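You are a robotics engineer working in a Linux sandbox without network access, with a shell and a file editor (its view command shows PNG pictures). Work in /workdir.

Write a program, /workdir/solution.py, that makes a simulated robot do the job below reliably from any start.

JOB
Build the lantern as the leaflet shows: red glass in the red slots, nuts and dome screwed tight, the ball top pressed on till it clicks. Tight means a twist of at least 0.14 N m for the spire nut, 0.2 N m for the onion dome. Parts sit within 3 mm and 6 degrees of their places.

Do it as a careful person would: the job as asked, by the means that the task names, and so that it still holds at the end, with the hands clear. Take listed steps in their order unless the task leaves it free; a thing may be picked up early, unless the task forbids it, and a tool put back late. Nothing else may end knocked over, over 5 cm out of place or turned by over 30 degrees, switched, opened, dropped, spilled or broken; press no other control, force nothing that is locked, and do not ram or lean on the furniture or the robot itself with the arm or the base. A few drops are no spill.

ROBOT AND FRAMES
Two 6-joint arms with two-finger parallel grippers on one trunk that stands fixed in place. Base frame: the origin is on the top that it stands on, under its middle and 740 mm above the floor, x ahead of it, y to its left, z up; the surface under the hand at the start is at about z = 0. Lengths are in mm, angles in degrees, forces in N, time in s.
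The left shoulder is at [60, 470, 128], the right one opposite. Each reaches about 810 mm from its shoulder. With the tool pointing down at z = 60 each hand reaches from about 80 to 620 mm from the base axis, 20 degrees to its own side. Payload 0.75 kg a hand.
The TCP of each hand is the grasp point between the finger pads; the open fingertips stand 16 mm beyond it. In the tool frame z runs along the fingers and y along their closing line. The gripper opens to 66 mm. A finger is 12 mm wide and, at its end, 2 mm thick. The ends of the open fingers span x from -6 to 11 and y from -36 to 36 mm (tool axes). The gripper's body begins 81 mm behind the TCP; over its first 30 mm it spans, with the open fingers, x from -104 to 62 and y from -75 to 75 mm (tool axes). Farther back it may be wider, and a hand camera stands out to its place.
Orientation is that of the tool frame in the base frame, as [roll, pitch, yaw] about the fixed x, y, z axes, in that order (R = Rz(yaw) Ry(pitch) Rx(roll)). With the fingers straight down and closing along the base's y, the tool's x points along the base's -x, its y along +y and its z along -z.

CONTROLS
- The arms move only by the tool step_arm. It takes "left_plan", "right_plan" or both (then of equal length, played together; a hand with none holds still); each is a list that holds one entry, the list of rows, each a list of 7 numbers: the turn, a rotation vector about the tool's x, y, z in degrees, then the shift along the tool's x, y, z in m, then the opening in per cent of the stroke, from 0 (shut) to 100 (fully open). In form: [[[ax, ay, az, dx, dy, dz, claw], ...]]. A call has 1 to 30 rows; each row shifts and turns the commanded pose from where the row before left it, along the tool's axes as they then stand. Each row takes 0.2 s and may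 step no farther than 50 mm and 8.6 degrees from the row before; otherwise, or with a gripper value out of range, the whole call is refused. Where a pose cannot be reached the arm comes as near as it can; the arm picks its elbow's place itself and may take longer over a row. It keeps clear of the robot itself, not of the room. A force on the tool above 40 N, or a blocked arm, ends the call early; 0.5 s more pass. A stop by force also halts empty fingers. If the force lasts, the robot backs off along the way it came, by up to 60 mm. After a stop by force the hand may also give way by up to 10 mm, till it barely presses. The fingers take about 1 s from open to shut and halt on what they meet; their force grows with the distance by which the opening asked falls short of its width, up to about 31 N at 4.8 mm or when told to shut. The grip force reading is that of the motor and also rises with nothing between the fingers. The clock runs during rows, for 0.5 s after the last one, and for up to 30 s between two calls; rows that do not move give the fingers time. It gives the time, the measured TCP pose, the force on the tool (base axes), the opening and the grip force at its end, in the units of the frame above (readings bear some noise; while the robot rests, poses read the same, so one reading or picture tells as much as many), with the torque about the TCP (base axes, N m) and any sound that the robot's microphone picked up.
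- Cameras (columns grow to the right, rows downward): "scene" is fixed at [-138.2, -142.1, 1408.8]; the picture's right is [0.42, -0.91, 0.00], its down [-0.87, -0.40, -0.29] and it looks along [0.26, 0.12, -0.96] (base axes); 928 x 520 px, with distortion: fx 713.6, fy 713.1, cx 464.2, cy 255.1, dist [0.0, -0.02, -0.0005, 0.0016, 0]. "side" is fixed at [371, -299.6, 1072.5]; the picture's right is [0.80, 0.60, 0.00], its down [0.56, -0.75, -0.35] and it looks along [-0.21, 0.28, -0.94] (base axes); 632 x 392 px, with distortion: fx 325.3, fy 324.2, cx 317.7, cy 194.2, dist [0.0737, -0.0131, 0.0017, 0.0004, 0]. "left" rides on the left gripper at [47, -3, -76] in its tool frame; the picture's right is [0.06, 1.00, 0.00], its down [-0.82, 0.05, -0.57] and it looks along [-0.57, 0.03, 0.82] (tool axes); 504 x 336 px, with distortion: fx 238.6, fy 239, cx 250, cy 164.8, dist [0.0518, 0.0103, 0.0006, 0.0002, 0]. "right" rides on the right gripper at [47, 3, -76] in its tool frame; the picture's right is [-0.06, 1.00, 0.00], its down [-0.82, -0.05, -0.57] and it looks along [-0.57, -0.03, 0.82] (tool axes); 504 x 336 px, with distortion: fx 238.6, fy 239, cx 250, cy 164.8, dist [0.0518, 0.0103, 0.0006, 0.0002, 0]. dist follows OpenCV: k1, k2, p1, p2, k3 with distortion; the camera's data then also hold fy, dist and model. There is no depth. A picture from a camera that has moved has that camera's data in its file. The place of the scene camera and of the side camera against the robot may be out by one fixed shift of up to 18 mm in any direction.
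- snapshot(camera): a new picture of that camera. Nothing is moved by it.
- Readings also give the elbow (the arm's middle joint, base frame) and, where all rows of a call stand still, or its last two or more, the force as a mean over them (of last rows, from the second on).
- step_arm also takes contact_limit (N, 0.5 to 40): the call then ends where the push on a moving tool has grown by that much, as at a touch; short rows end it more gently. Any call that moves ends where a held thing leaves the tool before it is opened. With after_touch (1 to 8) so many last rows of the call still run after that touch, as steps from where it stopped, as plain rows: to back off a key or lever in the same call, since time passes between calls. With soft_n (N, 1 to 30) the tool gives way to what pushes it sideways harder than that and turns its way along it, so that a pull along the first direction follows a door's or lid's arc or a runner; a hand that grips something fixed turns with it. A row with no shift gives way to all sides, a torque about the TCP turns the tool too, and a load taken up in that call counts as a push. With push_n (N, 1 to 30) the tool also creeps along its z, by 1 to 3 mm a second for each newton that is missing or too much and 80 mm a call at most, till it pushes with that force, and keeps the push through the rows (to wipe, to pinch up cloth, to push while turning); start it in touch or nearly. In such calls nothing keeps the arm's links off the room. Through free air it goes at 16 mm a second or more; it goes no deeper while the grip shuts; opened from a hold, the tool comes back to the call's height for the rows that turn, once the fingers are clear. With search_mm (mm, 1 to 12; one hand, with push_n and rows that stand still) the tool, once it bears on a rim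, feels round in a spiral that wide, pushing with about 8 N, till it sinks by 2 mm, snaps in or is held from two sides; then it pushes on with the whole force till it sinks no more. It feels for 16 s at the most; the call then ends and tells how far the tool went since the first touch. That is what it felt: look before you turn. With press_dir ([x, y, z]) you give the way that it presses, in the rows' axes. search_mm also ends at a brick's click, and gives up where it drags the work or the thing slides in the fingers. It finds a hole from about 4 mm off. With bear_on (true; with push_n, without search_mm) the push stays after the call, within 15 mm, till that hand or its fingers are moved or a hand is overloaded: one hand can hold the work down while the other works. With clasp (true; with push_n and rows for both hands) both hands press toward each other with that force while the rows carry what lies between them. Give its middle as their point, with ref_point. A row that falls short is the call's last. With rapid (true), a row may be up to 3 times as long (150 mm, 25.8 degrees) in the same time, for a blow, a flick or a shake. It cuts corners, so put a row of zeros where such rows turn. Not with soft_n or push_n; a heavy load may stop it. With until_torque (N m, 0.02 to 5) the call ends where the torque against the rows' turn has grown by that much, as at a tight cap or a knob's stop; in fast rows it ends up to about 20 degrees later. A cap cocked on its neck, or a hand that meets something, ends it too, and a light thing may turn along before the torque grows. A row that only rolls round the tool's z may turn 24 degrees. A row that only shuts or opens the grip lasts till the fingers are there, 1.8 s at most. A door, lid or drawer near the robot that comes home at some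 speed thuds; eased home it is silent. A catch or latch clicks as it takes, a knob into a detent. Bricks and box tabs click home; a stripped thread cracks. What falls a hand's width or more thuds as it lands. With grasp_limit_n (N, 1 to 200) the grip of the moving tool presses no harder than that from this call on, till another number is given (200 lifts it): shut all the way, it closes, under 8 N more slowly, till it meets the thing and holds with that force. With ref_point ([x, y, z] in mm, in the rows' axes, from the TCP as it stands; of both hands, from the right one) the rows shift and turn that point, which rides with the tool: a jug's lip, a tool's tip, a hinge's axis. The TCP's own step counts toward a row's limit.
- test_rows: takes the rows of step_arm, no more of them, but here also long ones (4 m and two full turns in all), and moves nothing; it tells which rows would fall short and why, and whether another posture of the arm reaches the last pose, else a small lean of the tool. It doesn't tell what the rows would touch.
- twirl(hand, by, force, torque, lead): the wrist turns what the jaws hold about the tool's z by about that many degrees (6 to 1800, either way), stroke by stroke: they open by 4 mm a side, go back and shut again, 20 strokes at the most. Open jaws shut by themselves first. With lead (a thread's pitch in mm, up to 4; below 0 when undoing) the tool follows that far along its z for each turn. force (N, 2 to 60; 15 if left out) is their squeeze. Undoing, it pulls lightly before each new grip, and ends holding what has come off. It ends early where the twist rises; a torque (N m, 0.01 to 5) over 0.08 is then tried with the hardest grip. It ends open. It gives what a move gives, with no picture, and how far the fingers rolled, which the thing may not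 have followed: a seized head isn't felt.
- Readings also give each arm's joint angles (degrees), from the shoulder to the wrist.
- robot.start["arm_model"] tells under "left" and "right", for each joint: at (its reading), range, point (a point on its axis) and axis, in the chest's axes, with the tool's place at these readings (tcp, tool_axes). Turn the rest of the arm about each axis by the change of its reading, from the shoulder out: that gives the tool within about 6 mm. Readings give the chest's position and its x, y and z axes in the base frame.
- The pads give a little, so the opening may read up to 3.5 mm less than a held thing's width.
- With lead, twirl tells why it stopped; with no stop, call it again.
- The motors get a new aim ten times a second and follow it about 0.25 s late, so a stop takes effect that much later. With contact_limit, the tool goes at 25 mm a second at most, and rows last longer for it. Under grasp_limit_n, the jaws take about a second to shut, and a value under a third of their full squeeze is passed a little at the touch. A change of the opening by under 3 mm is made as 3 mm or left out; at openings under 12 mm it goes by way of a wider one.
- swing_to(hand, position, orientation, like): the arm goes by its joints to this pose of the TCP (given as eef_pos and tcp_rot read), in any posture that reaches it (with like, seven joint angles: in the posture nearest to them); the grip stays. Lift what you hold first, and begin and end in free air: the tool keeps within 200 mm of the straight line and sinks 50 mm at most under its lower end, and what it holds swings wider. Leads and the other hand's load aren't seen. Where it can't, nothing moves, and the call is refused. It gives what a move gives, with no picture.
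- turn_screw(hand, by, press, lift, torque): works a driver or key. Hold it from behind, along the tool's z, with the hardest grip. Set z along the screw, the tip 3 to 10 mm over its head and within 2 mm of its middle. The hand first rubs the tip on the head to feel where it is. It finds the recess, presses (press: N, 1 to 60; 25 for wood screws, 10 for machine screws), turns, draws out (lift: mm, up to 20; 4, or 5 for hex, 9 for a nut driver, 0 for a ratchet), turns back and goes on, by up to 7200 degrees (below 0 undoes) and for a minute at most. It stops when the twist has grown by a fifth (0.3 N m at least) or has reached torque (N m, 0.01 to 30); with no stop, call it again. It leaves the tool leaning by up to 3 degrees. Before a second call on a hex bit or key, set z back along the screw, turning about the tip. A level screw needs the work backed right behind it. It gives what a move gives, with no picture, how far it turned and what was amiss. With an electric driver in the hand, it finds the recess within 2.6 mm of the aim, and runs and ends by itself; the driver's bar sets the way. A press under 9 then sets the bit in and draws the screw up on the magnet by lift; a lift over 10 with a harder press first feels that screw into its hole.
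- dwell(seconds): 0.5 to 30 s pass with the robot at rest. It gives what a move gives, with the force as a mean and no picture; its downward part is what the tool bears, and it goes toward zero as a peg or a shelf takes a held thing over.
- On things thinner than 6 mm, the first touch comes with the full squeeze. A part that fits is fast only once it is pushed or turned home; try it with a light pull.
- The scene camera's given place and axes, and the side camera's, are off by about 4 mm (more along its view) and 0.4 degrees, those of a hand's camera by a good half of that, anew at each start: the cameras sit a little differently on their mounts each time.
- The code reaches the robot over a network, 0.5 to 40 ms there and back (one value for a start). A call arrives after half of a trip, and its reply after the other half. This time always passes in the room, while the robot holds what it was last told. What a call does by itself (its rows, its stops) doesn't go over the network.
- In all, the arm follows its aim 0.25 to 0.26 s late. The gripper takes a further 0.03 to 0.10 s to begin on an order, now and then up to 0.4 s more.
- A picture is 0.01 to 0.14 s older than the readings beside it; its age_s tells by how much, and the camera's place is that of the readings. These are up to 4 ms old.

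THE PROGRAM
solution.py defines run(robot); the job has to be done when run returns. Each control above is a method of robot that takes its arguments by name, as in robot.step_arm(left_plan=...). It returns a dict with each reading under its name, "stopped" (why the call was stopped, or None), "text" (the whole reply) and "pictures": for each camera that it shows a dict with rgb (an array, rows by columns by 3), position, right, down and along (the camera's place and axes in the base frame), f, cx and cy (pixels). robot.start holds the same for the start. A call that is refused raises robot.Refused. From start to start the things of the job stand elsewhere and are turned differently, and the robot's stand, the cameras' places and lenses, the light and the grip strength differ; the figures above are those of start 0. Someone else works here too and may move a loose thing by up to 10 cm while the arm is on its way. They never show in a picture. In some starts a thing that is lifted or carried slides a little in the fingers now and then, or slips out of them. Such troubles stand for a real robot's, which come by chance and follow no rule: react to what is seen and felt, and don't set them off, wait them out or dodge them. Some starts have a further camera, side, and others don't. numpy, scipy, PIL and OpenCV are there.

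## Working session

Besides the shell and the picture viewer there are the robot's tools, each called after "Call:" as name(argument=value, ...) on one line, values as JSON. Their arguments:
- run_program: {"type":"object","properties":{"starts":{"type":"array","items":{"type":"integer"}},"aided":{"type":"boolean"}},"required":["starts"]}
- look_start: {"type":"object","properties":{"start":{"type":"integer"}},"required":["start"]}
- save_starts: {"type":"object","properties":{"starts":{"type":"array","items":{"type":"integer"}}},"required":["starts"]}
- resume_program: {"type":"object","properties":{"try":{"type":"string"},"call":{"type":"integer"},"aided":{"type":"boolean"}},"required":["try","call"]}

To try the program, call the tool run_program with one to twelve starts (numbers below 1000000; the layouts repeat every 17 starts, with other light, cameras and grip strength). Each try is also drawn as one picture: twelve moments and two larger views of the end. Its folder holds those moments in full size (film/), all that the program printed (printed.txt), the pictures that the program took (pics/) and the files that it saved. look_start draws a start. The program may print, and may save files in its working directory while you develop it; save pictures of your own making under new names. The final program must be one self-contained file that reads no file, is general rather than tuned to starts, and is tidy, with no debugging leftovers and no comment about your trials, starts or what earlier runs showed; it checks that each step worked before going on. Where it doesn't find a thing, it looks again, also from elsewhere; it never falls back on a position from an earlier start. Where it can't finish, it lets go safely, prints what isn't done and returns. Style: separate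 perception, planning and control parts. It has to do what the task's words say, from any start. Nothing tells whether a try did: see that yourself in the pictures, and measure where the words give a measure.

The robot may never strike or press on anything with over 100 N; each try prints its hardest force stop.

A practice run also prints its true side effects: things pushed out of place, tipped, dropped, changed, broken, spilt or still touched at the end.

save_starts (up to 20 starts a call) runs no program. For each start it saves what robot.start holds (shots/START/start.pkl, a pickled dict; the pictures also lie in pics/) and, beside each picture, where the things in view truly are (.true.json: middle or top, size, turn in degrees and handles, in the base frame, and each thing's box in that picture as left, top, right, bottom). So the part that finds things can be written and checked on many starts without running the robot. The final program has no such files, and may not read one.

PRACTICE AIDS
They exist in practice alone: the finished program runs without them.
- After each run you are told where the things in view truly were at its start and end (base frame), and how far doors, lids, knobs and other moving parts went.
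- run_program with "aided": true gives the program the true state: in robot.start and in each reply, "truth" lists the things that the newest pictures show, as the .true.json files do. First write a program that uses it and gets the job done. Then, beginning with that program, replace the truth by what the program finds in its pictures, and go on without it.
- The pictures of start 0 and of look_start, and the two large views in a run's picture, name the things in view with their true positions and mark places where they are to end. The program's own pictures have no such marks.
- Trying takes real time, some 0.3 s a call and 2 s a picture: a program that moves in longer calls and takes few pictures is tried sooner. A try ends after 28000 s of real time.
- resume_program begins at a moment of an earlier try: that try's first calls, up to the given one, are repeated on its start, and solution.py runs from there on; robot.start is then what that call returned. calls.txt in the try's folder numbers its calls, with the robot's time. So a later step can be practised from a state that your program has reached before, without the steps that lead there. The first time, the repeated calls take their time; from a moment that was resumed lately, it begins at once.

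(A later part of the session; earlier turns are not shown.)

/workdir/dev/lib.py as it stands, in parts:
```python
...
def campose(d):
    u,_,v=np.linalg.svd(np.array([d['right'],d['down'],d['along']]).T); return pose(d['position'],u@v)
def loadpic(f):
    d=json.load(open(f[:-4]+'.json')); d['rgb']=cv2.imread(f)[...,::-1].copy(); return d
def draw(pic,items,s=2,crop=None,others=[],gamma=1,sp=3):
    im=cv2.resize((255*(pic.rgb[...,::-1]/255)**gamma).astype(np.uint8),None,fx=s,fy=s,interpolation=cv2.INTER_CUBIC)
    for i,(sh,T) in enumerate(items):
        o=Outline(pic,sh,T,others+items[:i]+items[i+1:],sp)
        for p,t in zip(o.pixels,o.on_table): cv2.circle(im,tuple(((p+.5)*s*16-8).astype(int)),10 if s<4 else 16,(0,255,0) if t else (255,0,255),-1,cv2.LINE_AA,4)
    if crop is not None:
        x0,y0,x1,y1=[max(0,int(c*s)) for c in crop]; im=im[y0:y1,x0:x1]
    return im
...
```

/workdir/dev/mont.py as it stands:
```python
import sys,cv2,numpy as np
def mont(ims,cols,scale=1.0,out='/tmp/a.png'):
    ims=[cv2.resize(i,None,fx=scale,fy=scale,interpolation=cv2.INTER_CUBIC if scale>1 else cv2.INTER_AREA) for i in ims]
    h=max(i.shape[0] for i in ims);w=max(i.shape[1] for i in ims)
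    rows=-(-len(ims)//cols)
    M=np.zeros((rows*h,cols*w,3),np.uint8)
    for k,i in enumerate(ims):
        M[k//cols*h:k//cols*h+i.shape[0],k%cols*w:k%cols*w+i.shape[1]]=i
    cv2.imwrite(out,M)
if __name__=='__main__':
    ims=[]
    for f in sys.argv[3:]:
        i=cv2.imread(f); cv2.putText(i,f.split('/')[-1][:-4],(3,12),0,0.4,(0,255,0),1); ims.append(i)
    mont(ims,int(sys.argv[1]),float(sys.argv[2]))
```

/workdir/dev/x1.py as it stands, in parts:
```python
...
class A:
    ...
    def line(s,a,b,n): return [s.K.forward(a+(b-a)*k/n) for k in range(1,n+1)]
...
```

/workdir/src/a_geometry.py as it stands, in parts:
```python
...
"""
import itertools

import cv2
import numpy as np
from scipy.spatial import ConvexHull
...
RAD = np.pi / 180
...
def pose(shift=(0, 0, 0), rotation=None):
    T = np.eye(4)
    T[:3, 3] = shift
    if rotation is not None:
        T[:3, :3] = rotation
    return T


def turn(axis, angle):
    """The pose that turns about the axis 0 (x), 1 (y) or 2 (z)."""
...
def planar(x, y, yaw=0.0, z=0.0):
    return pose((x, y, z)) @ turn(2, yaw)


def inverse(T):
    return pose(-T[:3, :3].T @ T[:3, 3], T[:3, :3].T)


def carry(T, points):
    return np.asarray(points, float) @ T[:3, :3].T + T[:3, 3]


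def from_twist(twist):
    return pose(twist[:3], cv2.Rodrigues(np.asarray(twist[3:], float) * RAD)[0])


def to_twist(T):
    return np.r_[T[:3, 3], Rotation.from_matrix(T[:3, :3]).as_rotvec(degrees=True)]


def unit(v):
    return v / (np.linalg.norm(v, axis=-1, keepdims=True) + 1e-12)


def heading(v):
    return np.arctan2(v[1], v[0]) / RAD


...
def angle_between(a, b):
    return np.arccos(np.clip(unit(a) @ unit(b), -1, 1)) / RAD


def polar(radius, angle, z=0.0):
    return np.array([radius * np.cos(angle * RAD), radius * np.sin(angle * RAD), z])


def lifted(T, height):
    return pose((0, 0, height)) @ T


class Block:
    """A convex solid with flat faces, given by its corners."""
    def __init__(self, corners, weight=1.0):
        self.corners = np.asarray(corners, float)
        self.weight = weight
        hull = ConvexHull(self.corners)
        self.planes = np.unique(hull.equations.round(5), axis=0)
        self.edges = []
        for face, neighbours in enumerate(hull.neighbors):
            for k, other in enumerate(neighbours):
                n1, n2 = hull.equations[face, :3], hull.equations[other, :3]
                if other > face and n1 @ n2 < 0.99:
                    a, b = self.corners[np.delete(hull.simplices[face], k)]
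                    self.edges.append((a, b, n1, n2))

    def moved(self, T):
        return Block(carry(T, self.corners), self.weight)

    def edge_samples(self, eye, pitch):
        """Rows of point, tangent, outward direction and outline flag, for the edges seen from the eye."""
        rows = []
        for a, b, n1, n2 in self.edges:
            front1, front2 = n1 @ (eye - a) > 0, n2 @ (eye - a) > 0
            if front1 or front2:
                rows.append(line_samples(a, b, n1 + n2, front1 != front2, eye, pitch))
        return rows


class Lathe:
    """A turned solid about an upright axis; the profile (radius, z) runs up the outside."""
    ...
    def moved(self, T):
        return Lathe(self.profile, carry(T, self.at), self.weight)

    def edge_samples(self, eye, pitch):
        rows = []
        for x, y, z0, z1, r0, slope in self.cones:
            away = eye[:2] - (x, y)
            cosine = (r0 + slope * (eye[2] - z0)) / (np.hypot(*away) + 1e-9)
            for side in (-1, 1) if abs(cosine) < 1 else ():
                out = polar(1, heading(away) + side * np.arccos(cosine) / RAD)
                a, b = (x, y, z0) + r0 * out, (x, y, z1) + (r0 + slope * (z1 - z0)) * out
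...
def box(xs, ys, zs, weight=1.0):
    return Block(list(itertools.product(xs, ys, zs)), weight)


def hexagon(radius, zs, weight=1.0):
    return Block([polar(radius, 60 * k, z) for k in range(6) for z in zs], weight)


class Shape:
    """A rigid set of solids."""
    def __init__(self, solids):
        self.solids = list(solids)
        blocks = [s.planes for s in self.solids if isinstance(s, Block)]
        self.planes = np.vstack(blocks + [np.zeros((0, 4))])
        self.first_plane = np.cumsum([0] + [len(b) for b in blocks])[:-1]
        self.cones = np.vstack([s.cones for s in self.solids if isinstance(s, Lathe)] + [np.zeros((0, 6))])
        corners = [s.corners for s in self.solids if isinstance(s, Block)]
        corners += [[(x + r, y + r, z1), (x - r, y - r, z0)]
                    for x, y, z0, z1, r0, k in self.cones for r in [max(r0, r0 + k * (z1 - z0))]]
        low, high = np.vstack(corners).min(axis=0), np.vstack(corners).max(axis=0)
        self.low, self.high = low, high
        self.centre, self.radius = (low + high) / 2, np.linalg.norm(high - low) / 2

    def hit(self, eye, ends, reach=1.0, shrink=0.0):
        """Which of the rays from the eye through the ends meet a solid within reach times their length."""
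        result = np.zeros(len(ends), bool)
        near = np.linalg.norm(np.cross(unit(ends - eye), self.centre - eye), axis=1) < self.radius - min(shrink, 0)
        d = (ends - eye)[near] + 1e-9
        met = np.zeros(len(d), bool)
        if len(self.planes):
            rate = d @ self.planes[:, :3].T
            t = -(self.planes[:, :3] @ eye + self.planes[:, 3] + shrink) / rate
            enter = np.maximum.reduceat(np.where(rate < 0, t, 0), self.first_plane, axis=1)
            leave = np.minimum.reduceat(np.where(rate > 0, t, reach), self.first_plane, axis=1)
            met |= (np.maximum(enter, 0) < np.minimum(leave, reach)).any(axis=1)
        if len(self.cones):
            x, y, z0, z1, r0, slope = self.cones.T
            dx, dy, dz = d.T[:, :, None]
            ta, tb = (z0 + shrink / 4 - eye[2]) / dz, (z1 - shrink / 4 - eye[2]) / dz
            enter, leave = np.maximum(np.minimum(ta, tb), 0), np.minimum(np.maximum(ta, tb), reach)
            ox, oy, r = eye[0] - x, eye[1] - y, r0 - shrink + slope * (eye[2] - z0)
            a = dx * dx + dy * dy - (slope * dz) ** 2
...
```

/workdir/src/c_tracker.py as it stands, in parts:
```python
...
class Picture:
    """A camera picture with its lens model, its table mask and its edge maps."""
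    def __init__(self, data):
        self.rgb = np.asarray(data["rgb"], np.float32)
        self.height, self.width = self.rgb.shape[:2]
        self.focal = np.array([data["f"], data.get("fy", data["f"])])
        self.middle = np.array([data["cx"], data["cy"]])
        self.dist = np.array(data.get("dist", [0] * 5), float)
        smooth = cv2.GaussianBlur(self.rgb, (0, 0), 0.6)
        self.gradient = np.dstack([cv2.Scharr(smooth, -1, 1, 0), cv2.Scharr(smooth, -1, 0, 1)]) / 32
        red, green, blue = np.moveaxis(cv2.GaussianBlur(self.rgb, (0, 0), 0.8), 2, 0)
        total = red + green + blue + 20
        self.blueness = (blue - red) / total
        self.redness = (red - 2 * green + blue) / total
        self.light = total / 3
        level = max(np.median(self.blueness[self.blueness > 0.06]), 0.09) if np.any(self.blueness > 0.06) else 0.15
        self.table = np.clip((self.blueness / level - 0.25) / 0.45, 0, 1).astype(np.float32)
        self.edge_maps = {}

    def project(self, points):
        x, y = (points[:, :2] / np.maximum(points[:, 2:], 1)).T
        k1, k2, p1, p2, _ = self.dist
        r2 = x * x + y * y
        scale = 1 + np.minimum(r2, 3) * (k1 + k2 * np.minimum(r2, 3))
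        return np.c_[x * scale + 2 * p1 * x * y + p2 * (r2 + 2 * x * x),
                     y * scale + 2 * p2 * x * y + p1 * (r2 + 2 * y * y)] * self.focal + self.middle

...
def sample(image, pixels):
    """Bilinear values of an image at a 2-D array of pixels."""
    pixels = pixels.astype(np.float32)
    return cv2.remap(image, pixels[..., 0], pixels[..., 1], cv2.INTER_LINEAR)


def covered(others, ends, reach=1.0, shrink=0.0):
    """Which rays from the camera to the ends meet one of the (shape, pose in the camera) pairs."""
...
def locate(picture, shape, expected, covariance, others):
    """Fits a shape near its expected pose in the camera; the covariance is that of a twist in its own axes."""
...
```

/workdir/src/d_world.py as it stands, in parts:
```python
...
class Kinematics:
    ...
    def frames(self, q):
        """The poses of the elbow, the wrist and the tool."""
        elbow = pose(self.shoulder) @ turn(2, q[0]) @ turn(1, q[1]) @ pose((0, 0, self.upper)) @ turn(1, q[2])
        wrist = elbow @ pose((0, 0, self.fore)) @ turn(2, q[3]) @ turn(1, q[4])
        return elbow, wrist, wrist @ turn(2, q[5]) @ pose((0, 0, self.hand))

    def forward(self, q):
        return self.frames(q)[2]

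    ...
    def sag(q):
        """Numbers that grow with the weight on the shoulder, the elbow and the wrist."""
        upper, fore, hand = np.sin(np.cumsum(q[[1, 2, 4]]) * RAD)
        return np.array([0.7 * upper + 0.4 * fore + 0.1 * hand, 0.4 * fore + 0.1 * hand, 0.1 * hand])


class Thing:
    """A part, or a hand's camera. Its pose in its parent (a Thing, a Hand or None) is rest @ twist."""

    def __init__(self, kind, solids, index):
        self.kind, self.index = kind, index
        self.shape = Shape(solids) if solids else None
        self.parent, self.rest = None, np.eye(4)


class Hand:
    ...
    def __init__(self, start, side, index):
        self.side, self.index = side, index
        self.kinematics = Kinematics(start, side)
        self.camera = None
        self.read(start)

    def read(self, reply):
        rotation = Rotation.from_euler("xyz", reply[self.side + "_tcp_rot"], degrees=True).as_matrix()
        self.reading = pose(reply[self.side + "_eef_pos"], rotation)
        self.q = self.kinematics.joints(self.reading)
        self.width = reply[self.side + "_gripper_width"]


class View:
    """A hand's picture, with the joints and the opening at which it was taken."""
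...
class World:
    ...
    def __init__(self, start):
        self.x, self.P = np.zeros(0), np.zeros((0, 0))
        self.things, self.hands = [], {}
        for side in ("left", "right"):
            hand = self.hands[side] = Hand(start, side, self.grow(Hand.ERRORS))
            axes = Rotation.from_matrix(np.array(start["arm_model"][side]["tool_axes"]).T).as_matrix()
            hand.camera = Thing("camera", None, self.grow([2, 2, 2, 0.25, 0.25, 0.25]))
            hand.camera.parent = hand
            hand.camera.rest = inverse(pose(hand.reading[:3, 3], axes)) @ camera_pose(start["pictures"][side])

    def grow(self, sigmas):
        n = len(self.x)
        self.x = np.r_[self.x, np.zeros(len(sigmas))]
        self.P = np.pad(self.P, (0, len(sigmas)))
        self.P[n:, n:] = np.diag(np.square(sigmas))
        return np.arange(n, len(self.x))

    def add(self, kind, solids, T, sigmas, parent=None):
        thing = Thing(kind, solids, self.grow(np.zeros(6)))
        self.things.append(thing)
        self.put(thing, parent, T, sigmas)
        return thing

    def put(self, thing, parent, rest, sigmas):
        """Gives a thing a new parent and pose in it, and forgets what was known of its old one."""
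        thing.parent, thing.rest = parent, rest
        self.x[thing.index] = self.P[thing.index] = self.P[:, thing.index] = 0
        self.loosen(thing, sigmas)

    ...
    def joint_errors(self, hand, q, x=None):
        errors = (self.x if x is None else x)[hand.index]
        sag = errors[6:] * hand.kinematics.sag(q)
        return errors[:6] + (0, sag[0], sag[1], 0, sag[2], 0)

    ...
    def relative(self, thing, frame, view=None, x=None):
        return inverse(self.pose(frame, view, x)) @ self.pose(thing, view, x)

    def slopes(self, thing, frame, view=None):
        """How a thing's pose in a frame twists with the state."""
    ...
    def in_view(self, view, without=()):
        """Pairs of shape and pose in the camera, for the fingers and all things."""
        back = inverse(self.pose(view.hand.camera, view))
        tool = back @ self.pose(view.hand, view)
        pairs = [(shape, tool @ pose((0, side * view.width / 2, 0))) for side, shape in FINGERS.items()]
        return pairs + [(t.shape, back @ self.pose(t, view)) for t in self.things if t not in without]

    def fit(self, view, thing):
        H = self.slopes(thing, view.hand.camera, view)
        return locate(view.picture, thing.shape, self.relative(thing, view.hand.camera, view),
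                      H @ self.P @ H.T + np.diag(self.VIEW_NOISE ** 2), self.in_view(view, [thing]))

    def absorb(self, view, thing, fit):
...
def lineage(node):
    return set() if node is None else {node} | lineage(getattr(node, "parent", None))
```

```bash
cd /workdir; python3 - <<'E'
import re
s=open('src/a_geometry.py').read()
s=s.replace('''import itertools

import cv2''','''import itertools
from functools import cached_property

import cv2''')
s=s.replace('''        self.planes = np.unique(hull.equations.round(5), axis=0)
''','''        self.planes = np.unique(hull.equations.round(5), axis=0)
        self.triangles = self.corners[hull.simplices]
''')
s=s.replace('''        return Block(carry(T, self.corners), self.weight)

''','''        return Block(carry(T, self.corners), self.weight)

    def surface(self, spacing):
        points = []
        for a, b, c in self.triangles:
            steps = np.linspace(0, 1, 2 + int(np.linalg.norm([b - a, c - b, a - c], axis=1).max() / spacing))
            u, v = np.meshgrid(steps, steps)
            points.append(a + np.outer(u[u + v < 1.001], b - a) + np.outer(v[u + v < 1.001], c - a))
        return np.vstack(points)

''')
s=s.replace('''        return Lathe(self.profile, carry(T, self.at), self.weight)

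''','''        return Lathe(self.profile, carry(T, self.at), self.weight)

    def surface(self, spacing):
        rings = [ring for a, b in zip(self.profile, self.profile[1:])
                 for ring in np.linspace(a, b, 2 + int(np.linalg.norm(b - a) / spacing))]
        return self.at + [polar(r, angle, z) for r, z in rings
                          for angle in np.linspace(0, 360, 5 + int(2 * np.pi * r / spacing))]

''')
s=s.replace('''        self.centre, self.radius = (low + high) / 2, np.linalg.norm(high - low) / 2

''','''        self.centre, self.radius = (low + high) / 2, np.linalg.norm(high - low) / 2

    @cached_property
    def cloud(self):
        """Points spread over the surface."""
        spacing = np.clip((self.radius / 60) ** 2, 3, 20)
        points = np.vstack([solid.surface(spacing) for solid in self.solids])
        return points[np.unique((points / spacing).round(), axis=0, return_index=True)[1]]

    def contains(self, points):
        inside = np.zeros(len(points), bool)
        if len(self.planes):
            depths = points @ self.planes[:, :3].T + self.planes[:, 3]
            inside |= (np.maximum.reduceat(depths, self.first_plane, axis=1) <= 0).any(axis=1)
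        for x, y, z0, z1, r0, slope in self.cones:
            z = points[:, 2]
            inside |= (z >= z0) & (z <= z1) & (np.hypot(points[:, 0] - x, points[:, 1] - y) <= r0 + slope * (z - z0))
        return inside

''')
open('src/a_geometry.py','w').write(s)
E
cat > src/b_parts.py <<'E'

# ======================================================================================
# The kit and the gripper
# ======================================================================================

PLATE_TOP, SLOT_TOP, COLUMN_TOP, ROOF_TOP = 16.0, 26.0, 112.0, 116.0
LONG_ROD, SHORT_ROD = 125.6, 91.4
ROD_CIRCLE = 62.25
SLOT_CIRCLE = ROD_CIRCLE * np.cos(30 * RAD)
RACK_TOP, RACK_PITCH = 12.0, 50.0
FULL_OPENING = 66.0


class Kind:
    """A kind of thing.

    grip: the height on its axis at which the pads cross it, its width there, and how far the fingertips go beyond.
    period: the turn about its axis after which it looks the same; 0 for a round thing.
    lying: the height of its axis when it lies on its side.
    """

    def __init__(self, name, solids, period=0, grip=(0, 0, 0), lying=None):
        self.name, self.shape, self.period, self.lying = name, Shape(solids), period, lying
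        self.grip_height, self.width, self.beyond = grip
        self.opening = min(self.width + 22, FULL_OPENING)


def rod_place(k, z=0.0):
    """The place of a rod on the base; the even ones are long."""
    return turn(2, 60 * k) @ pose((ROD_CIRCLE, 0, z))


def slot_place(k):
    return turn(2, 60 * k + 30) @ planar(SLOT_CIRCLE, 0, 90, PLATE_TOP)


def rack_place(k, yaw=0.0):
    return planar(RACK_PITCH * (k - 2.5), 0, yaw, RACK_TOP)


def slot_walls(T, gap):
    return [box((-20, 20), (side * gap, side * 4), (0, SLOT_TOP - PLATE_TOP), 0.6).moved(T) for side in (-1, 1)]


def base_solids():
    solids = [hexagon(85.6, (0, 8.5)), hexagon(80, (8.5, PLATE_TOP)),
              Lathe([(0, 16), (4.3, 16), (4.3, 21), (0, 21)], weight=0.2)]
    for k in range(6):
        top = SHORT_ROD if k % 2 else LONG_ROD
        solids.append(Lathe([(0, 16), (2.65, 16), (2.65, top - 0.7), (2, top), (0, top)]).moved(rod_place(k)))
        solids += slot_walls(slot_place(k), 2.4)
    return solids


def roof_solids():
    holes = [Lathe([(3.51, 3.99), (3.51, 4), (3.5, 4), (3.5, 0)]).moved(rod_place(k)) for k in (0, 2, 4)]
    return [hexagon(80, (0, 4)), Lathe([(0, 4), (24.5, 4), (24.5, 28.5), (22.3, 28.5), (22.3, 0)])] + holes


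BASE = Kind("base", base_solids(), 120)
LEAFLET = Kind("leaflet", [Block([(x, y, z) for x, z in ((-85, 0), (85, 0), (70, 270)) for y in (-210, 210)])], 360)
COLUMN_RACK = Kind("column rack", [box((-150, 150), (-26, 26), (0, RACK_TOP))], 180)
PANEL_RACK = Kind("panel rack", [box((-151, 151), (-34.5, 34.5), (0, RACK_TOP))]
                  + [wall for k in range(6) for wall in slot_walls(rack_place(k, 60), 2.9)], 180)
SOCKET = Kind("socket", [Lathe([(0, 0), (17.8, 0), (17.8, 3), (15.3, 6.6), (15.3, 27.5), (12.4, 27.5), (12.4, 10)])],
              grip=(23, 30.6, 6))
CANDLE = Kind("candle", [Lathe([(0, 0), (10.9, 0), (10.9, 48), (0, 48)])], grip=(39, 22, 7), lying=10.9)
COLUMN = Kind("column", [Lathe([(0, 0), (8, 0), (8, 5.4), (6, 7.4), (6, 42.5), (8, 49), (6, 55.5), (6, 86), (8, 88),
                                (8, 96), (4.4, 96), (3.1, 94.5), (3.1, 86)])], grip=(91, 16, 9), lying=8)
PANEL = Kind("panel", [box((-22.2, 22.2), (-1.2, 1.2), (0, 92.5))], 180, grip=(82, 2.4, 9))
ROOF = Kind("roof", roof_solids(), 120, grip=(17, 49, 9))
NUT = Kind("nut", [Lathe([(0, 0), (3.5, 0), (8.7, 0), (8.7, 12), (3, 14.6), (5.5, 16.5), (6.5, 19), (5.3, 22.5),
                          (0.5, 26.3), (0, 26.3)])], grip=(8.5, 17.4, 5.5), lying=8.5)
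DOME = Kind("dome", [Lathe([(0, 0), (29.3, 0), (29.3, 8.6), (29.9, 14), (28.7, 20.1), (25.1, 27), (17.3, 34), (10.1, 40.8),
                            (7, 47.7), (2.5, 47.7), (2.5, 54.5), (0, 54.5)])], grip=(12, 59.5, 8))
BALL = Kind("ball", [Lathe([(0, 0), (7.25, 0)] + [(9.9 * np.cos(a * RAD), 9.8 + 9.9 * np.sin(a * RAD))
                                                  for a in range(-45, 91, 15)])], grip=(10, 19.8, 6))

FINGERTIP = 16.0


def finger_solids(side):
    """One finger with the gripper shut, in the tool frame."""
    blade = [(x, y, FINGERTIP) for x in (-6, 6) for y in (0, 2)] + [(x, y, -50) for x in (-16, 20) for y in (3, 36)]
    knuckle = itertools.product((-20, 32), (2, 24), (-81, -52))
    return [Block(np.array(list(points)) * (1, side, 1), weight) for points, weight in ((blade, 1), (knuckle, 0))]


FINGERS = {side: Shape(finger_solids(side)) for side in (-1, 1)}
HAND_BODY = Shape([box((-25, 35), (-75, 75), (-111, -81)), box((30, 63), (-22, 22), (-111, -70)),
                   box((-110, -60), (-23, 23), (-125, -94)), box((-62, 62), (-38, 38), (-200, -104))])
E
cd dev; cat > t8.py <<'E'
from lib import *
ims=[]
for run,pic,crop in (('004_start4','004_scene',(480,0,928,520)),('004_start2','003_scene',(0,200,450,520)),('004_start0','004_scene',(720,170,900,370)),('004_start4','005_side',(0,0,230,170))):
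    L=pickle.load(open(f'../runs/{run}/log.pkl','rb')); o=[e for e in L if e['kind']=='pic'][0]['o']
    d=loadpic(f'../runs/{run}/pics/{pic}.png'); p=Picture(d); B=inverse(campose(d)); items=[]
    for h in ('left','right'):
        T=B@pose(o[h+'_eef_pos'],Rotation.from_euler('xyz',o[h+'_tcp_rot'],degrees=True).as_matrix())
        items+=[(HAND_BODY,T)]+[(FINGERS[s],T@pose((0,s*33,0))) for s in (-1,1)]
    im=draw(p,items,2 if crop[2]-crop[0]>300 else 4,crop,gamma=.6); ims.append(cv2.resize(im,None,fx=800/max(im.shape),fy=800/max(im.shape)))
mont(ims,2,.85)
E
python3 t8.py
```

```text
(no output)
```

View /tmp/a.png

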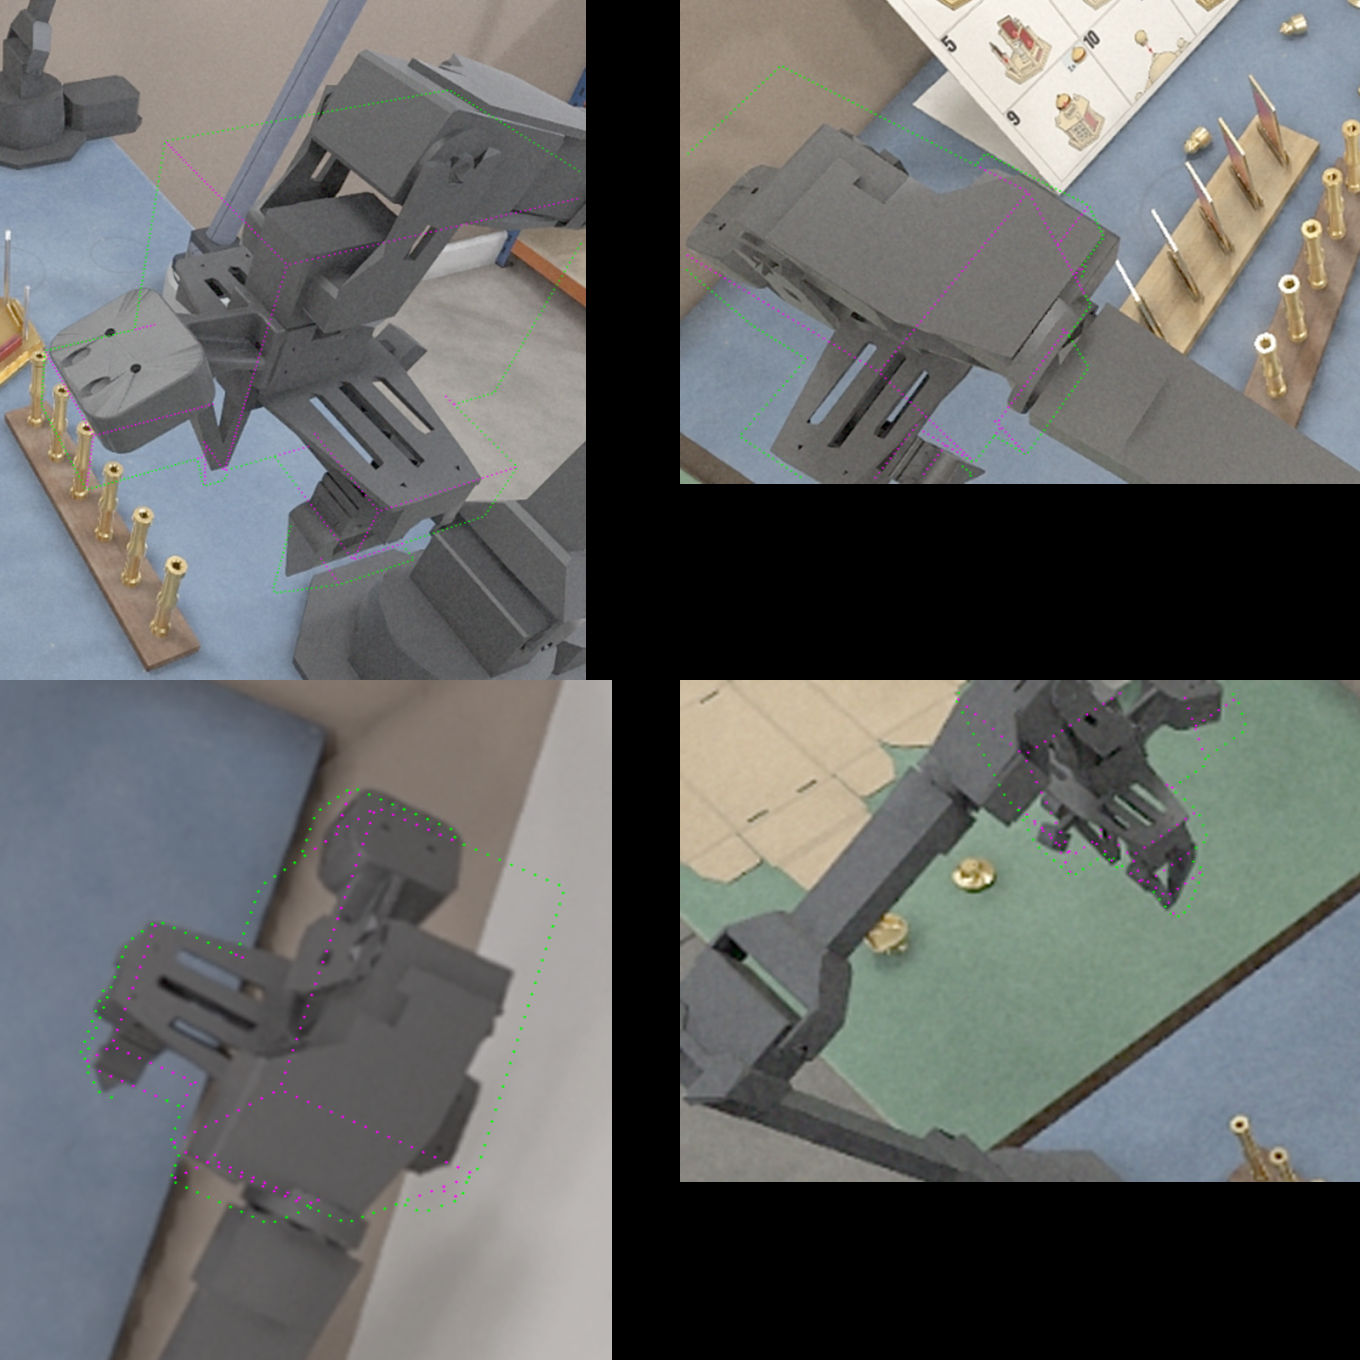

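```bash
cd /workdir; python3 - <<'E'
s=open('src/b_parts.py').read()
s=s.replace('''box((-110, -60), (-23, 23), (-125, -94)), box((-62, 62), (-38, 38), (-200, -104))])''','''box((-109, -25), (-23, 23), (-130, -94)), box((-40, 45), (-38, 38), (-220, -104))])''')
open('src/b_parts.py','w').write(s)
s=open('src/c_tracker.py').read()
s=s.replace('''        self.edge_maps = {}
''','''        table_light = np.median(self.light[self.table > 0.7]) if np.any(self.table > 0.7) else 80
        self.robot = (self.table < 0.5) & (self.blueness > -0.06) & (self.light < 0.8 * table_light)
        self.edge_maps = {}
''')
open('src/c_tracker.py','w').write(s)
s=open('src/d_world.py').read()
s=s.replace('''    def __init__(self, kind, solids, index):
        self.kind, self.index = kind, index
        self.shape = Shape(solids) if solids else None
        self.parent, self.rest = None, np.eye(4)
''','''    def __init__(self, kind, index):
        self.kind, self.index = kind, index
        self.parent, self.rest = None, np.eye(4)
        self.lost = kind is not None
''')
s=s.replace('''Thing("camera", None, self.grow''','''Thing(None, self.grow''')
s=s.replace('''        self.camera = None
''','''        self.camera, self.lost = None, False
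''')
s=s.replace('''    def add(self, kind, solids, T, sigmas, parent=None):
        thing = Thing(kind, solids, self.grow(np.zeros(6)))
        self.things.append(thing)
        self.put(thing, parent, T, sigmas)
        return thing
''','''    def add(self, kind):
        """A thing whose place is not known yet."""
        self.things.append(Thing(kind, self.grow(np.zeros(6))))
        return self.things[-1]

    def present(self, without=()):
        """The things whose places are known."""
        return [t for t in self.things if t not in without and not any(node.lost for node in lineage(t))]

    def children(self, parent):
        return [t for t in self.things if t.parent is parent and not t.lost]

    def assembly(self, thing):
        """The shape of a thing together with all that stands on it."""
        children = self.children(thing)
        if not children:
            return thing.kind.shape
        return Shape(thing.kind.shape.solids + [s.moved(t.rest) for t in children for s in t.kind.shape.solids])
''')
s=s.replace('''        thing.parent, thing.rest = parent, rest
''','''        thing.parent, thing.rest, thing.lost = parent, rest, False
''')
s=s.replace('''        return pairs + [(t.shape, back @ self.pose(t, view)) for t in self.things if t not in without]

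    def fit(self, view, thing):
        H = self.slopes(thing, view.hand.camera, view)
        return locate(view.picture, thing.shape, self.relative(thing, view.hand.camera, view),
                      H @ self.P @ H.T + np.diag(self.VIEW_NOISE ** 2), self.in_view(view, [thing]))
''','''        return pairs + [(t.kind.shape, back @ self.pose(t, view)) for t in self.present(without)]

    def fit(self, view, thing, covariance=None):
        if covariance is None:
            H = self.slopes(thing, view.hand.camera, view)
            covariance = H @ self.P @ H.T + np.diag(self.VIEW_NOISE ** 2)
        return locate(view.picture, thing.kind.shape, self.relative(thing, view.hand.camera, view), covariance,
                      self.in_view(view, [thing]))
''')
s+='''

def level_spread(T, shift, yaw, height=0.3, lean=0.2):
    """The covariance of a thing at T that may lie elsewhere on a level surface."""
    R = np.kron(np.eye(2), T[:3, :3])
    return R.T @ np.diag(np.square([shift, shift, height, lean, lean, yaw])) @ R
'''
open('src/d_world.py','w').write(s)
E
cat > src/e_search.py <<'E'

# ======================================================================================
# Perception: searching the table, and telling colours and holes
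# ======================================================================================

TABLE_AREA = np.array([(-20.0, -540.0), (720.0, 560.0)])


def resting_poses(kind):
    """The ways in which a thing can rest on the table: its pose over the origin, and the yaws that differ."""
    step = np.clip(400 / kind.shape.radius, 2, 15)
    yaws = np.arange(-20, 21, 2) if kind is LEAFLET else np.arange(0, kind.period or 1, step)
    poses = [(np.eye(4), yaws)]
    if kind.lying:
        poses.append((pose((0, 0, kind.lying)) @ turn(1, 90) @ pose(-kind.shape.centre), np.arange(0, 360, 15)))
    return poses


class Survey:
    """Maps of where some views show something other than the table and the things known on it."""

    def __init__(self, world, views, area, cell):
        self.cell, self.layers = cell, {}
        self.grid = np.dstack(np.meshgrid(*[np.arange(low, high, cell) for low, high in np.transpose(area)]))
        self.sources = []
        for view in views:
            picture = view.picture
            pixels = np.dstack(np.meshgrid(np.arange(1, picture.width, 3), np.arange(1, picture.height, 3)))
            hidden = covered(world.in_view(view), picture.rays(pixels), 2000, -2).reshape(pixels.shape[:2])
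            hidden = cv2.resize(hidden.astype(np.float32), (picture.width, picture.height)) > 0.2
            seen = ~hidden & ~picture.robot
            self.sources.append((picture, inverse(world.pose(view.hand.camera, view)),
                                 np.dstack([(1 - picture.table) * seen, seen]).astype(np.float32)))

    def layer(self, z):
        """How occupied the cells look at this height, and how surely some view shows them free."""
        if z not in self.layers:
            points = np.c_[self.grid.reshape(-1, 2), np.full(self.grid[..., 0].size, z)]
            total, free = np.zeros(self.grid.shape, np.float32), np.zeros(self.grid.shape[:2], np.float32)
            for picture, back, evidence in self.sources:
                local = carry(back, points)
                pixels = np.where(local[:, 2:] > 30, np.clip(picture.project(local), -9, 2000), -9)
                found = sample(evidence, pixels.reshape(self.grid.shape))
                total += found
                free = np.maximum(free, found[..., 1] - found[..., 0])
            self.layers[z] = total[..., 0] / np.maximum(total[..., 1], 1), np.where(total[..., 1] < 0.5, 0.6, free)
        return self.layers[z]

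    def search(self, shape, rest, yaws):
        """For each cell, the best score of the shape resting there, and the yaw that gives it."""
        cloud = carry(rest, shape.cloud)
        half = int((np.linalg.norm(cloud[:, :2], axis=1).max() + 12) / self.cell) + 1
        flat = np.dstack(np.meshgrid(*[np.arange(-half, half + 1) * self.cell] * 2))
        heights = [float(round(share * cloud[:, 2].max())) for share in (0.05, 0.3, 0.55, 0.85)]
        sections = [shape.contains(carry(inverse(rest), np.c_[flat.reshape(-1, 2), np.full(flat[..., 0].size, z)]))
                    .reshape(flat.shape[:2]).astype(np.float32) for z in heights]
        gap = cv2.distanceTransform((sum(sections) == 0).astype(np.uint8), cv2.DIST_L2, 5) * self.cell
        ring = ((gap > 3) & (gap < 11)).astype(np.float32)
        weights = np.sqrt([section.sum() for section in sections])

        def response(image, template, yaw):
            turned = cv2.warpAffine(template, cv2.getRotationMatrix2D((half, half), -float(yaw), 1), template.shape)
            return cv2.filter2D(image.astype(np.float32), -1, turned / turned.sum(), borderType=cv2.BORDER_CONSTANT)

        scores = np.array([sum(w * response(self.layer(z)[0], section, yaw) for z, section, w in zip(heights, sections, weights) if w)
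                           * response(self.layer(heights[0])[1], ring, yaw) for yaw in yaws]) / weights.sum()
        return scores.max(axis=0), yaws[scores.argmax(axis=0)]

    def candidates(self, kind, shape, count=1):
        """The best places for a thing, as pairs of score and pose, for each way of resting."""
        found = []
        for rest, yaws in resting_poses(kind):
            scores, best_yaws = self.search(shape, rest, yaws)
            for _ in range(count):
                cell = np.unravel_index(scores.argmax(), scores.shape)
                found.append((scores[cell], planar(*self.grid[cell], best_yaws[cell]) @ rest))
                scores[np.linalg.norm(self.grid - self.grid[cell], axis=2) < 0.8 * shape.radius + 10] = 0
        return sorted(found, key=lambda pair: -pair[0])


def overlap(world, view, shape, T, without=()):
    """How well a shape's silhouette at T agrees with what isn't table in a view, from 0 to 1; None if it's hidden."""
    picture, local = view.picture, inverse(world.pose(view.hand.camera, view)) @ T
    points = carry(local, shape.cloud)
    pixels = picture.project(points[points[:, 2] > 30])
    pixels = pixels[picture.inside(pixels)]
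    if len(pixels) < 0.4 * len(points):
        return None
    halo = 8 * picture.focal[0] / np.linalg.norm(carry(local, shape.centre))
    step = max(1.0, np.ptp(pixels, axis=0).max() / 110)
    window = np.dstack(np.meshgrid(*[np.arange(low - halo, high + halo, step)
                                     for low, high in zip(pixels.min(axis=0), pixels.max(axis=0))]))
    rays, size = picture.rays(window), window.shape[:2]
    body = covered([(shape, local)], rays, 2000).reshape(size)
    seen = picture.inside(window, 0) & ~covered(world.in_view(view, without), rays, 2000, -2).reshape(size)
    if np.sum(body & seen) < 0.4 * body.sum() + 10:
        return None
    near = cv2.distanceTransform((~body).astype(np.uint8), cv2.DIST_L2, 5) * step < halo
    best = 0.0
    for shift in itertools.product((-1.2, 0, 1.2), repeat=2):
        stuff = (1 - sample(picture.table, window + np.multiply(shift, step))) * seen
        best = max(best, np.sum(stuff * body) / (np.sum(body & seen) + np.sum(stuff * (near & ~body))))
    return best


def visible_values(world, views, thing, points, image_name):
    """The values that an image of the views' pictures has at those points of a thing that they show."""
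    values = []
    for view in views:
        local = carry(world.relative(thing, view.hand.camera, view), points)
        pixels = view.picture.project(local)
        seen = (local[:, 2] > 30) & view.picture.inside(pixels) & ~covered(world.in_view(view, [thing]), local, 0.98)
        values.append(sample(getattr(view.picture, image_name), pixels[None])[0][seen])
    return np.concatenate(values)


def mean_value(world, views, thing, points, image_name):
    values = visible_values(world, views, thing, np.asarray(points), image_name)
    return values.mean() if len(values) else np.nan


def red_slots(world, views, base):
    """The three red slots: those of odd or those of even number."""
    walls = list(itertools.product(np.arange(-15, 16, 5), (-3, 3), (6, 10)))
    even, odd = [mean_value(world, views, base, np.vstack([carry(slot_place(k), walls) for k in range(first, 6, 2)]), "redness")
                 for first in (0, 1)]
    return [0, 2, 4] if even > odd else [1, 3, 5]


def red_panels(world, views, panels):
    """The three reddest panels."""
    face = list(itertools.product(np.arange(-10, 11, 5), (0,), np.arange(30, 76, 5)))
    redness = np.nan_to_num([mean_value(world, views, panel, face, "redness") for panel in panels])
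    return [panels[k] for k in np.argsort(-redness)[:3]]


def holes_misplaced(world, views, roof):
    """Whether the table shows through the roof at the corners where its pose has no holes."""
    spot = [polar(1.5, 60 * k, 2.5) for k in range(6)]
    even, odd = [mean_value(world, views, roof, np.vstack([carry(rod_place(k), spot) for k in range(first, 6, 2)]), "light")
                 for first in (0, 1)]
    return odd < even
E
cat > src/f_planner.py <<'E'

# ======================================================================================
# Planning
# ======================================================================================

JOINT_LOW = np.array([-140, -45, 19, -110, 10, -171])
JOINT_HIGH = np.array([140, 79, 150, 110, 122, 171])
ROOM_LOW, ROOM_HIGH = np.array([-150, -560, 0]), np.array([700, 800, 900])
POLE = Shape([Lathe([(0, 0), (52, 0), (52, 50), (32, 70), (32, 600), (0, 600)])])
ARM_FOOT = Shape([Lathe([(0, 0), (108, 0), (108, 22), (70, 24), (70, 170), (0, 170)])])
BODY_MARGIN, FINGER_MARGIN = 7.0, 1.5


def pointing(direction, tilt, roll):
    """The tool pointing down, tilted towards a heading and rolled."""
    return turn(2, direction) @ turn(1, 180 - tilt) @ turn(2, roll)


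def hand_blocks(opening):
    """The solids of a hand in the tool frame, each with the margin that it has to keep."""
    fingers = [(block, np.array([0, side * opening / 2, 0]), FINGER_MARGIN if block.weight else 4.0)
               for side, shape in FINGERS.items() for block in shape.solids]
    return fingers + [(block, np.zeros(3), BODY_MARGIN) for block in HAND_BODY.solids]


class Space:
    """The room that one hand, with this opening and with what it holds, has among the things."""

    def __init__(self, world, hand, opening, without=(), loaded=True):
        self.world, self.hand = world, hand
        blocks = hand_blocks(opening)
        load = [t for t in world.present(without) if hand in lineage(t)]
        for thing in load if loaded else ():
            shape = thing.kind.shape
            blocks.append((box(*zip(shape.low, shape.high)).moved(world.relative(thing, hand)), np.zeros(3), 2.0))
        self.planes = np.vstack([np.c_[b.planes[:, :3], b.planes[:, 3] - b.planes[:, :3] @ at - margin] for b, at, margin in blocks])
        self.first_plane = np.cumsum([0] + [len(b.planes) for b, _, _ in blocks])[:-1]
        self.corners = np.vstack([b.corners + at for b, at, _ in blocks])
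        self.margins = np.concatenate([[margin if margin > FINGER_MARGIN else -9] * len(b.corners) for b, _, margin in blocks])
        clouds = [carry(world.pose(t), t.kind.shape.cloud) for t in world.present([*without, *load])] + [POLE.cloud]
        for other in world.hands.values():
            clouds.append(ARM_FOOT.cloud + other.kinematics.shoulder * (1, 1, 0))
            if other is not hand:
                elbow, wrist, tool = other.kinematics.frames(other.q)
                clouds += [carry(tool, HAND_BODY.cloud), carry(tool, [(0, y, FINGERTIP) for y in (-33, 0, 33)])]
                clouds += [np.linspace(elbow[:3, 3], wrist[:3, 3], 12) + 45 * d for d in np.vstack([np.eye(3), -np.eye(3)])]
        self.cloud = np.vstack(clouds).astype(np.float32)

    def joints(self, T):
        q = self.hand.kinematics.joints(T)
        if q is not None:
            reading = q - self.world.joint_errors(self.hand, q)
            if np.all((reading > JOINT_LOW) & (reading < JOINT_HIGH)):
                return q
        return None

    def room(self, T, enough=30.0):
        """The spare clearance with the tool at T, up to enough; negative where it collides or can't reach."""
        q = self.joints(T)
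        if q is None:
            return -np.inf
        elbow, wrist = [frame[:3, 3] for frame in self.hand.kinematics.frames(q)[:2]]
        corners = carry(T, self.corners)
        spare = min(enough, np.min(corners[:, 2] - self.margins), np.min(corners[:, :2] - ROOM_LOW[:2]) + 15,
                    np.min(ROOM_HIGH - corners), elbow[1] - ROOM_LOW[1])
        if spare < 0:
            return spare
        reach = enough + BODY_MARGIN
        near = self.cloud[self.cloud[:, 2] > corners[:, 2].min() - reach]
        local = (near - T[:3, 3]) @ T[:3, :3]
        local = local[np.all((local > self.corners.min(axis=0) - reach) & (local < self.corners.max(axis=0) + reach), axis=1)]
        if len(local):
            spare = min(spare, np.maximum.reduceat(self.planes[:, :3] @ local.T + self.planes[:, 3:], self.first_plane).min())
        high = near[near[:, 2] > min(wrist[2], elbow[2]) - 50 - enough] - wrist
        if len(high):
            along = np.clip(high @ unit(elbow - wrist), 0, np.linalg.norm(elbow - wrist))
            spare = min(spare, np.linalg.norm(high - np.outer(along, unit(elbow - wrist)), axis=1).min() - 48)
        return spare

    def clear(self, a, b, spare):
        """Whether the straight way between two sets of joints keeps this clearance."""
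        count = 2 + int(np.max(np.abs(b - a) * (9, 9, 8, 4, 4, 2)) / 14)
        shares = np.linspace(0, 1, count)[1:]
        return all(self.room(self.hand.kinematics.forward(a + share * (b - a)), spare + 1) >= spare
                   for share in sorted(shares, key=lambda s: abs(s - 0.5)))

    def raised(self, q, height):
        """The joints for the same pose but higher, drawn towards the shoulder where it would be out of reach."""
        T = lifted(self.hand.kinematics.forward(q), height)
        inward = unit((self.hand.kinematics.shoulder - T[:3, 3]) * (1, 1, 0))
        options = (self.joints(pose(inward * pull) @ T) for pull in (0, 15, 30, 60, 100, 150))
        return next((option for option in options if option is not None), q)

    def path(self, start, goal):
        """A list of joints from start to goal along which the hand stays clear, or None."""
        ends = [self.room(self.hand.kinematics.forward(q)) for q in (start, goal)]
        ends = [end if np.isfinite(end) else 10.0 for end in ends]
        middle = np.array([(start[0] + goal[0]) / 2, 0, 85, 0, 95, (start[5] + goal[5]) / 2])
        for spare in (25.0, 15.0, 6.0):
            for height, via in itertools.product((0, 25, 50, 90, 140, 200), ([], [middle])):
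                points = [start, self.raised(start, height), *via, self.raised(goal, height), goal]
                needs = [min(spare, ends[0] - 1.5)] + [spare] * (1 + len(via)) + [min(spare, ends[1] - 1.5)]
                if height == 0 and not via and min(ends) > spare - 5:
                    needs = [min(needs)] * 3
                legs = [(a, b, need) for a, b, need in zip(points, points[1:], needs) if np.abs(b - a).max() > 0.01]
                if all(self.clear(*leg) for leg in legs):
                    return [start] + [b for _, b, _ in legs]
        return None


def effort(a, b):
    """About how many seconds the way between two sets of joints takes."""
    return np.max(np.abs(b - a) / (22, 25, 25, 40, 40, 40))


def strain(q):
    """A penalty for joints near the ends of their ranges."""
    return np.sum(np.maximum(1 - np.minimum(q - JOINT_LOW, JOINT_HIGH - q) / (10, 10, 14, 15, 15, 12), 0) ** 2)


def viewpoint(world, hand, point, distance, slant=20.0, unlike=(), without=(), rolls=range(-150, 151, 30)):
    """A tool pose from which the camera sees a point from this distance, about slant degrees off the vertical.

    Directions that differ from those of the cameras in unlike are preferred.
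    """
    space = Space(world, hand, FULL_OPENING)
    sight = unit(np.array([-np.tan(19 * RAD), 0, 1]))
    base_heading = heading(point - hand.kinematics.shoulder)
    options = []
    for direction, tilt, roll in itertools.product(range(0, 360, 45), (0, 15, 30, 45), rolls):
        if tilt == 0 and direction:
            continue
        T = pointing(base_heading + direction, tilt, roll + direction)
        ray = T[:3, :3] @ sight
        T[:3, 3] = point - distance * ray - T[:3, :3] @ hand.camera.rest[:3, 3]
        q = space.joints(T)
        if q is not None:
            similar = sum(max(0, 1 - angle_between(ray, point - other[:3, 3]) / 45) for other in unlike)
            cost = effort(hand.q, q) / 3 + 2 * strain(q) + abs(angle_between(ray, np.array([0, 0, -1])) - slant) / 15 + 4 * similar
            options.append((cost, T))
    others = [(t.kind.shape, world.pose(t)) for t in world.present(without)]
    probes = point + np.vstack([np.zeros(3), 10 * np.eye(3), -10 * np.eye(3)[:2]])
    fallback = None
    for _, T in sorted(options, key=lambda option: option[0])[:120]:
        if space.room(T) >= 15:
            back = inverse(T @ hand.camera.rest)
            if not covered([(shape, back @ at) for shape, at in others], carry(back, probes), 0.95).any():
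                return T
            fallback = T if fallback is None else fallback
    return fallback


def grip_pose(kind, yaw, tilt):
    """The tool in the frame of the part that it holds; it tilts about the fingers' closing line."""
    return planar(0, 0, yaw, kind.grip_height) @ turn(1, 180 - tilt) @ pose((0, 0, kind.beyond - FINGERTIP))


def vertical_cost(space, T, height):
    """The cost of coming straight down to a tool pose from this height; infinite where that is impossible."""
    top, bottom = space.joints(lifted(T, height)), space.joints(T)
    if top is None or bottom is None:
        return np.inf
    spare = space.room(T, 8)
    for share in (0.15, 0.4, 1.0):
        spare = min(spare, space.room(lifted(T, share * height), 8)) if spare >= 0 else spare
    return 2 * (strain(top) + strain(bottom)) + 3 * (1 - spare / 8) ** 2 if spare >= 0 else np.inf


def best_vertical(space, poses, height, near):
    """Of some tool poses, the one that is best come down to, with its cost; near is a set of joints to keep close to."""
    options = [(effort(near, q) / 5 + abs(q[5]) / 300, T) for T in poses for q in [space.joints(T)] if q is not None]
    best = np.inf, None
    for travel, T in sorted(options, key=lambda option: option[0]):
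        if travel < best[0]:
            best = min(best, (travel + vertical_cost(space, T, height), T), key=lambda option: option[0])
    return best
E
cat > src/g_control.py <<'E'

# ======================================================================================
# Control
# ======================================================================================

class Failure(Exception):
    """A step didn't work."""


class Arm:
    """Moves one hand to true poses, by way of the estimate of its errors."""

    ROW_SHIFT, ROW_TURN = 36.0, 7.0

    def __init__(self, robot, world, side):
        self.robot, self.world, self.side = robot, world, side
        self.hand = world.hands[side]
        self.kinematics = self.hand.kinematics
        self.opening = FULL_OPENING
        self.command = self.reply = None
        self.trim = np.zeros(6)

    @property
    def tool(self):
        return self.world.pose(self.hand)

    def note(self, reply):
        self.reply = reply
        for hand in self.world.hands.values():
            hand.read(reply)
        return reply

    def resync(self):
        """Makes the pose that the arm is at its commanded one."""
        self.command = self.hand.reading
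        angles = Rotation.from_matrix(self.command[:3, :3]).as_euler("xyz", degrees=True)
        self.note(self.robot.swing_to(hand=self.side, position=self.command[:3, 3].tolist(), orientation=angles.tolist()))

    def aim(self, T):
        """The joints, as the motors read them, that put the tool truly at T."""
        q = self.kinematics.joints(T)
        if q is None:
            raise Failure(f"a pose is out of the {self.side} arm's reach")
        return q - self.world.joint_errors(self.hand, q)

    def play(self, commands, **options):
        """Runs through commanded poses; tells whether it got to the end."""
        rows, poses = [], [self.command]
        for command in commands:
            twist = to_twist(inverse(poses[-1]) @ command)
            count = 1 + int(max(np.linalg.norm(twist[:3]) / 49, np.linalg.norm(twist[3:]) / 8.5))
            poses += [poses[-1] @ from_twist(twist * k / count) for k in range(1, count + 1)]
        for before, after in zip(poses, poses[1:]):
            twist = to_twist(inverse(before) @ after)
            rows.append([*twist[3:].tolist(), *(twist[:3] / 1000).tolist(), 100 * self.opening / FULL_OPENING])
        for first in range(0, len(rows), 30):
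            reply = self.note(self.robot.step_arm(**{self.side + "_plan": [rows[first:first + 30]]}, **options))
            if reply["stopped"]:
                print(f"The {self.side} arm stopped: {reply['stopped']}")
                self.resync()
                return False
        self.command = poses[-1]
        return True

    def led(self, way):
        """Commanded poses for a list of joints; the shoulder and the elbow are led where they lift their weight."""
        commands = []
        for before, q in zip(way, way[1:]):
            rising = np.clip((before - q)[1:3] / 0.15, 0, 1)
            load = self.kinematics.sag(q)
            lead = np.r_[0, rising * (0.9 + 1.0 * max(load[0], 0), 0.5), 0, 0, 0]
            commands.append(self.kinematics.forward(np.clip(q - lead, JOINT_LOW - 3, JOINT_HIGH + 3)))
        return commands

    def follow(self, path, still=0):
        """Goes along straight lines between sets of true joints."""
        way = [self.hand.q]
        for q in path[1:]:
            start, goal = way[-1], self.aim(self.kinematics.forward(q))
            poses = [self.kinematics.forward(start + share * (goal - start)) for share in np.linspace(0, 1, 9)]
            steps = np.array([to_twist(inverse(a) @ b) for a, b in zip(poses, poses[1:])])
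            count = 1 + int(8 * max(np.linalg.norm(steps[:, :3], axis=1).max() / self.ROW_SHIFT,
                                    np.linalg.norm(steps[:, 3:], axis=1).max() / self.ROW_TURN))
            way += [start + (goal - start) * k / count for k in range(1, count + 1)]
        if len(way) > 1:
            way.insert(-1, 0.25 * way[-2] + 0.75 * way[-1])
            commands = self.led(way)
            self.trim = np.zeros(6)
            if not self.play(commands + commands[-1:] * still):
                raise Failure(f"the {self.side} arm was stopped on its way")

    def travel(self, T, opening=None, still=1):
        """Goes to a pose on a way that is clear of everything."""
        wide = max(self.opening, opening or 0)
        space = Space(self.world, self.hand, self.hand.width if self.world.children(self.hand) else wide)
        goal = space.joints(T)
        path = None if goal is None else space.path(self.kinematics.joints(self.tool), goal)
        if path is None:
            raise Failure(f"the {self.side} arm has no clear way")
        self.opening = opening or self.opening
        self.follow(path, still)

    def rise(self, height, speed=60.0):
        """Goes straight up, as far as the arm reaches."""
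        start, space = self.tool, Space(self.world, self.hand, self.hand.width)
        heights = np.linspace(0, height, 2 + int(height / speed / 0.2))
        poses = list(itertools.takewhile(lambda T: space.joints(T) is not None, (lifted(start, h) for h in heights[1:])))
        self.trim = np.zeros(6)
        return not poses or self.play(self.led([self.hand.q] + [self.aim(T) for T in poses]))

    def error(self, T, point):
        """How far a point that rides on the tool, and the tool's turn, are from where the pose T has them."""
        tool = self.tool
        return np.r_[carry(tool, point) - carry(T, point), to_twist(pose(rotation=tool[:3, :3] @ T[:3, :3].T))[3:]]

    def trimmed(self, T, point):
        """The commanded pose for T, with the trim applied about a point that rides on the tool."""
        centre = carry(T, point)
        return self.kinematics.forward(self.aim(pose(centre) @ from_twist(self.trim) @ pose(-centre) @ T))

    def lower(self, T, point, speed=30.0, **options):
        """Moves the command straight to T, trimmed by what earlier moves fell short of."""
        goal = self.trimmed(T, point)
        twist = to_twist(inverse(self.command) @ goal)
        count = 1 + int(np.linalg.norm(twist[:3]) / speed / 0.2)
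        return self.play([self.command @ from_twist(twist * k / count) for k in range(1, count + 1)], **options)

    def settle(self, T, point, heights, tolerance=0.5):
        """Comes down over T through these heights, trimming away the sideways error of the point at each."""
        heights = list(heights)
        extra = [heights[-1] - 0.25 * k for k in range(1, 7)]
        for k, height in enumerate(heights + extra):
            goal = lifted(T, height)
            speed = 70.0 if k == 0 else 25.0
            if not self.lower(goal, point, speed):
                raise Failure(f"the {self.side} arm was stopped on its way down")
            error = self.error(goal, point)
            trace("settle", height, error, self.trim)
            if k >= len(heights) - 1 and np.hypot(*error[:2]) < tolerance:
                return
            self.trim -= np.clip(error, -8, 8) * (0.75, 0.75, 0.7, 0.4, 0.4, 0.6)
            self.trim = np.clip(self.trim, -np.array([9, 9, 14, 2, 2, 2]), np.array([9, 9, 22, 2, 2, 2]))

    def grip(self, opening, **options):
        self.opening = opening
        self.play([self.command] * (1 if opening else 2), **options)
        return self.hand.width

    def view(self):
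        return View(self.hand, self.robot.snapshot(camera=self.side)["pictures"][self.side])
E
```

```text
(no output)
```

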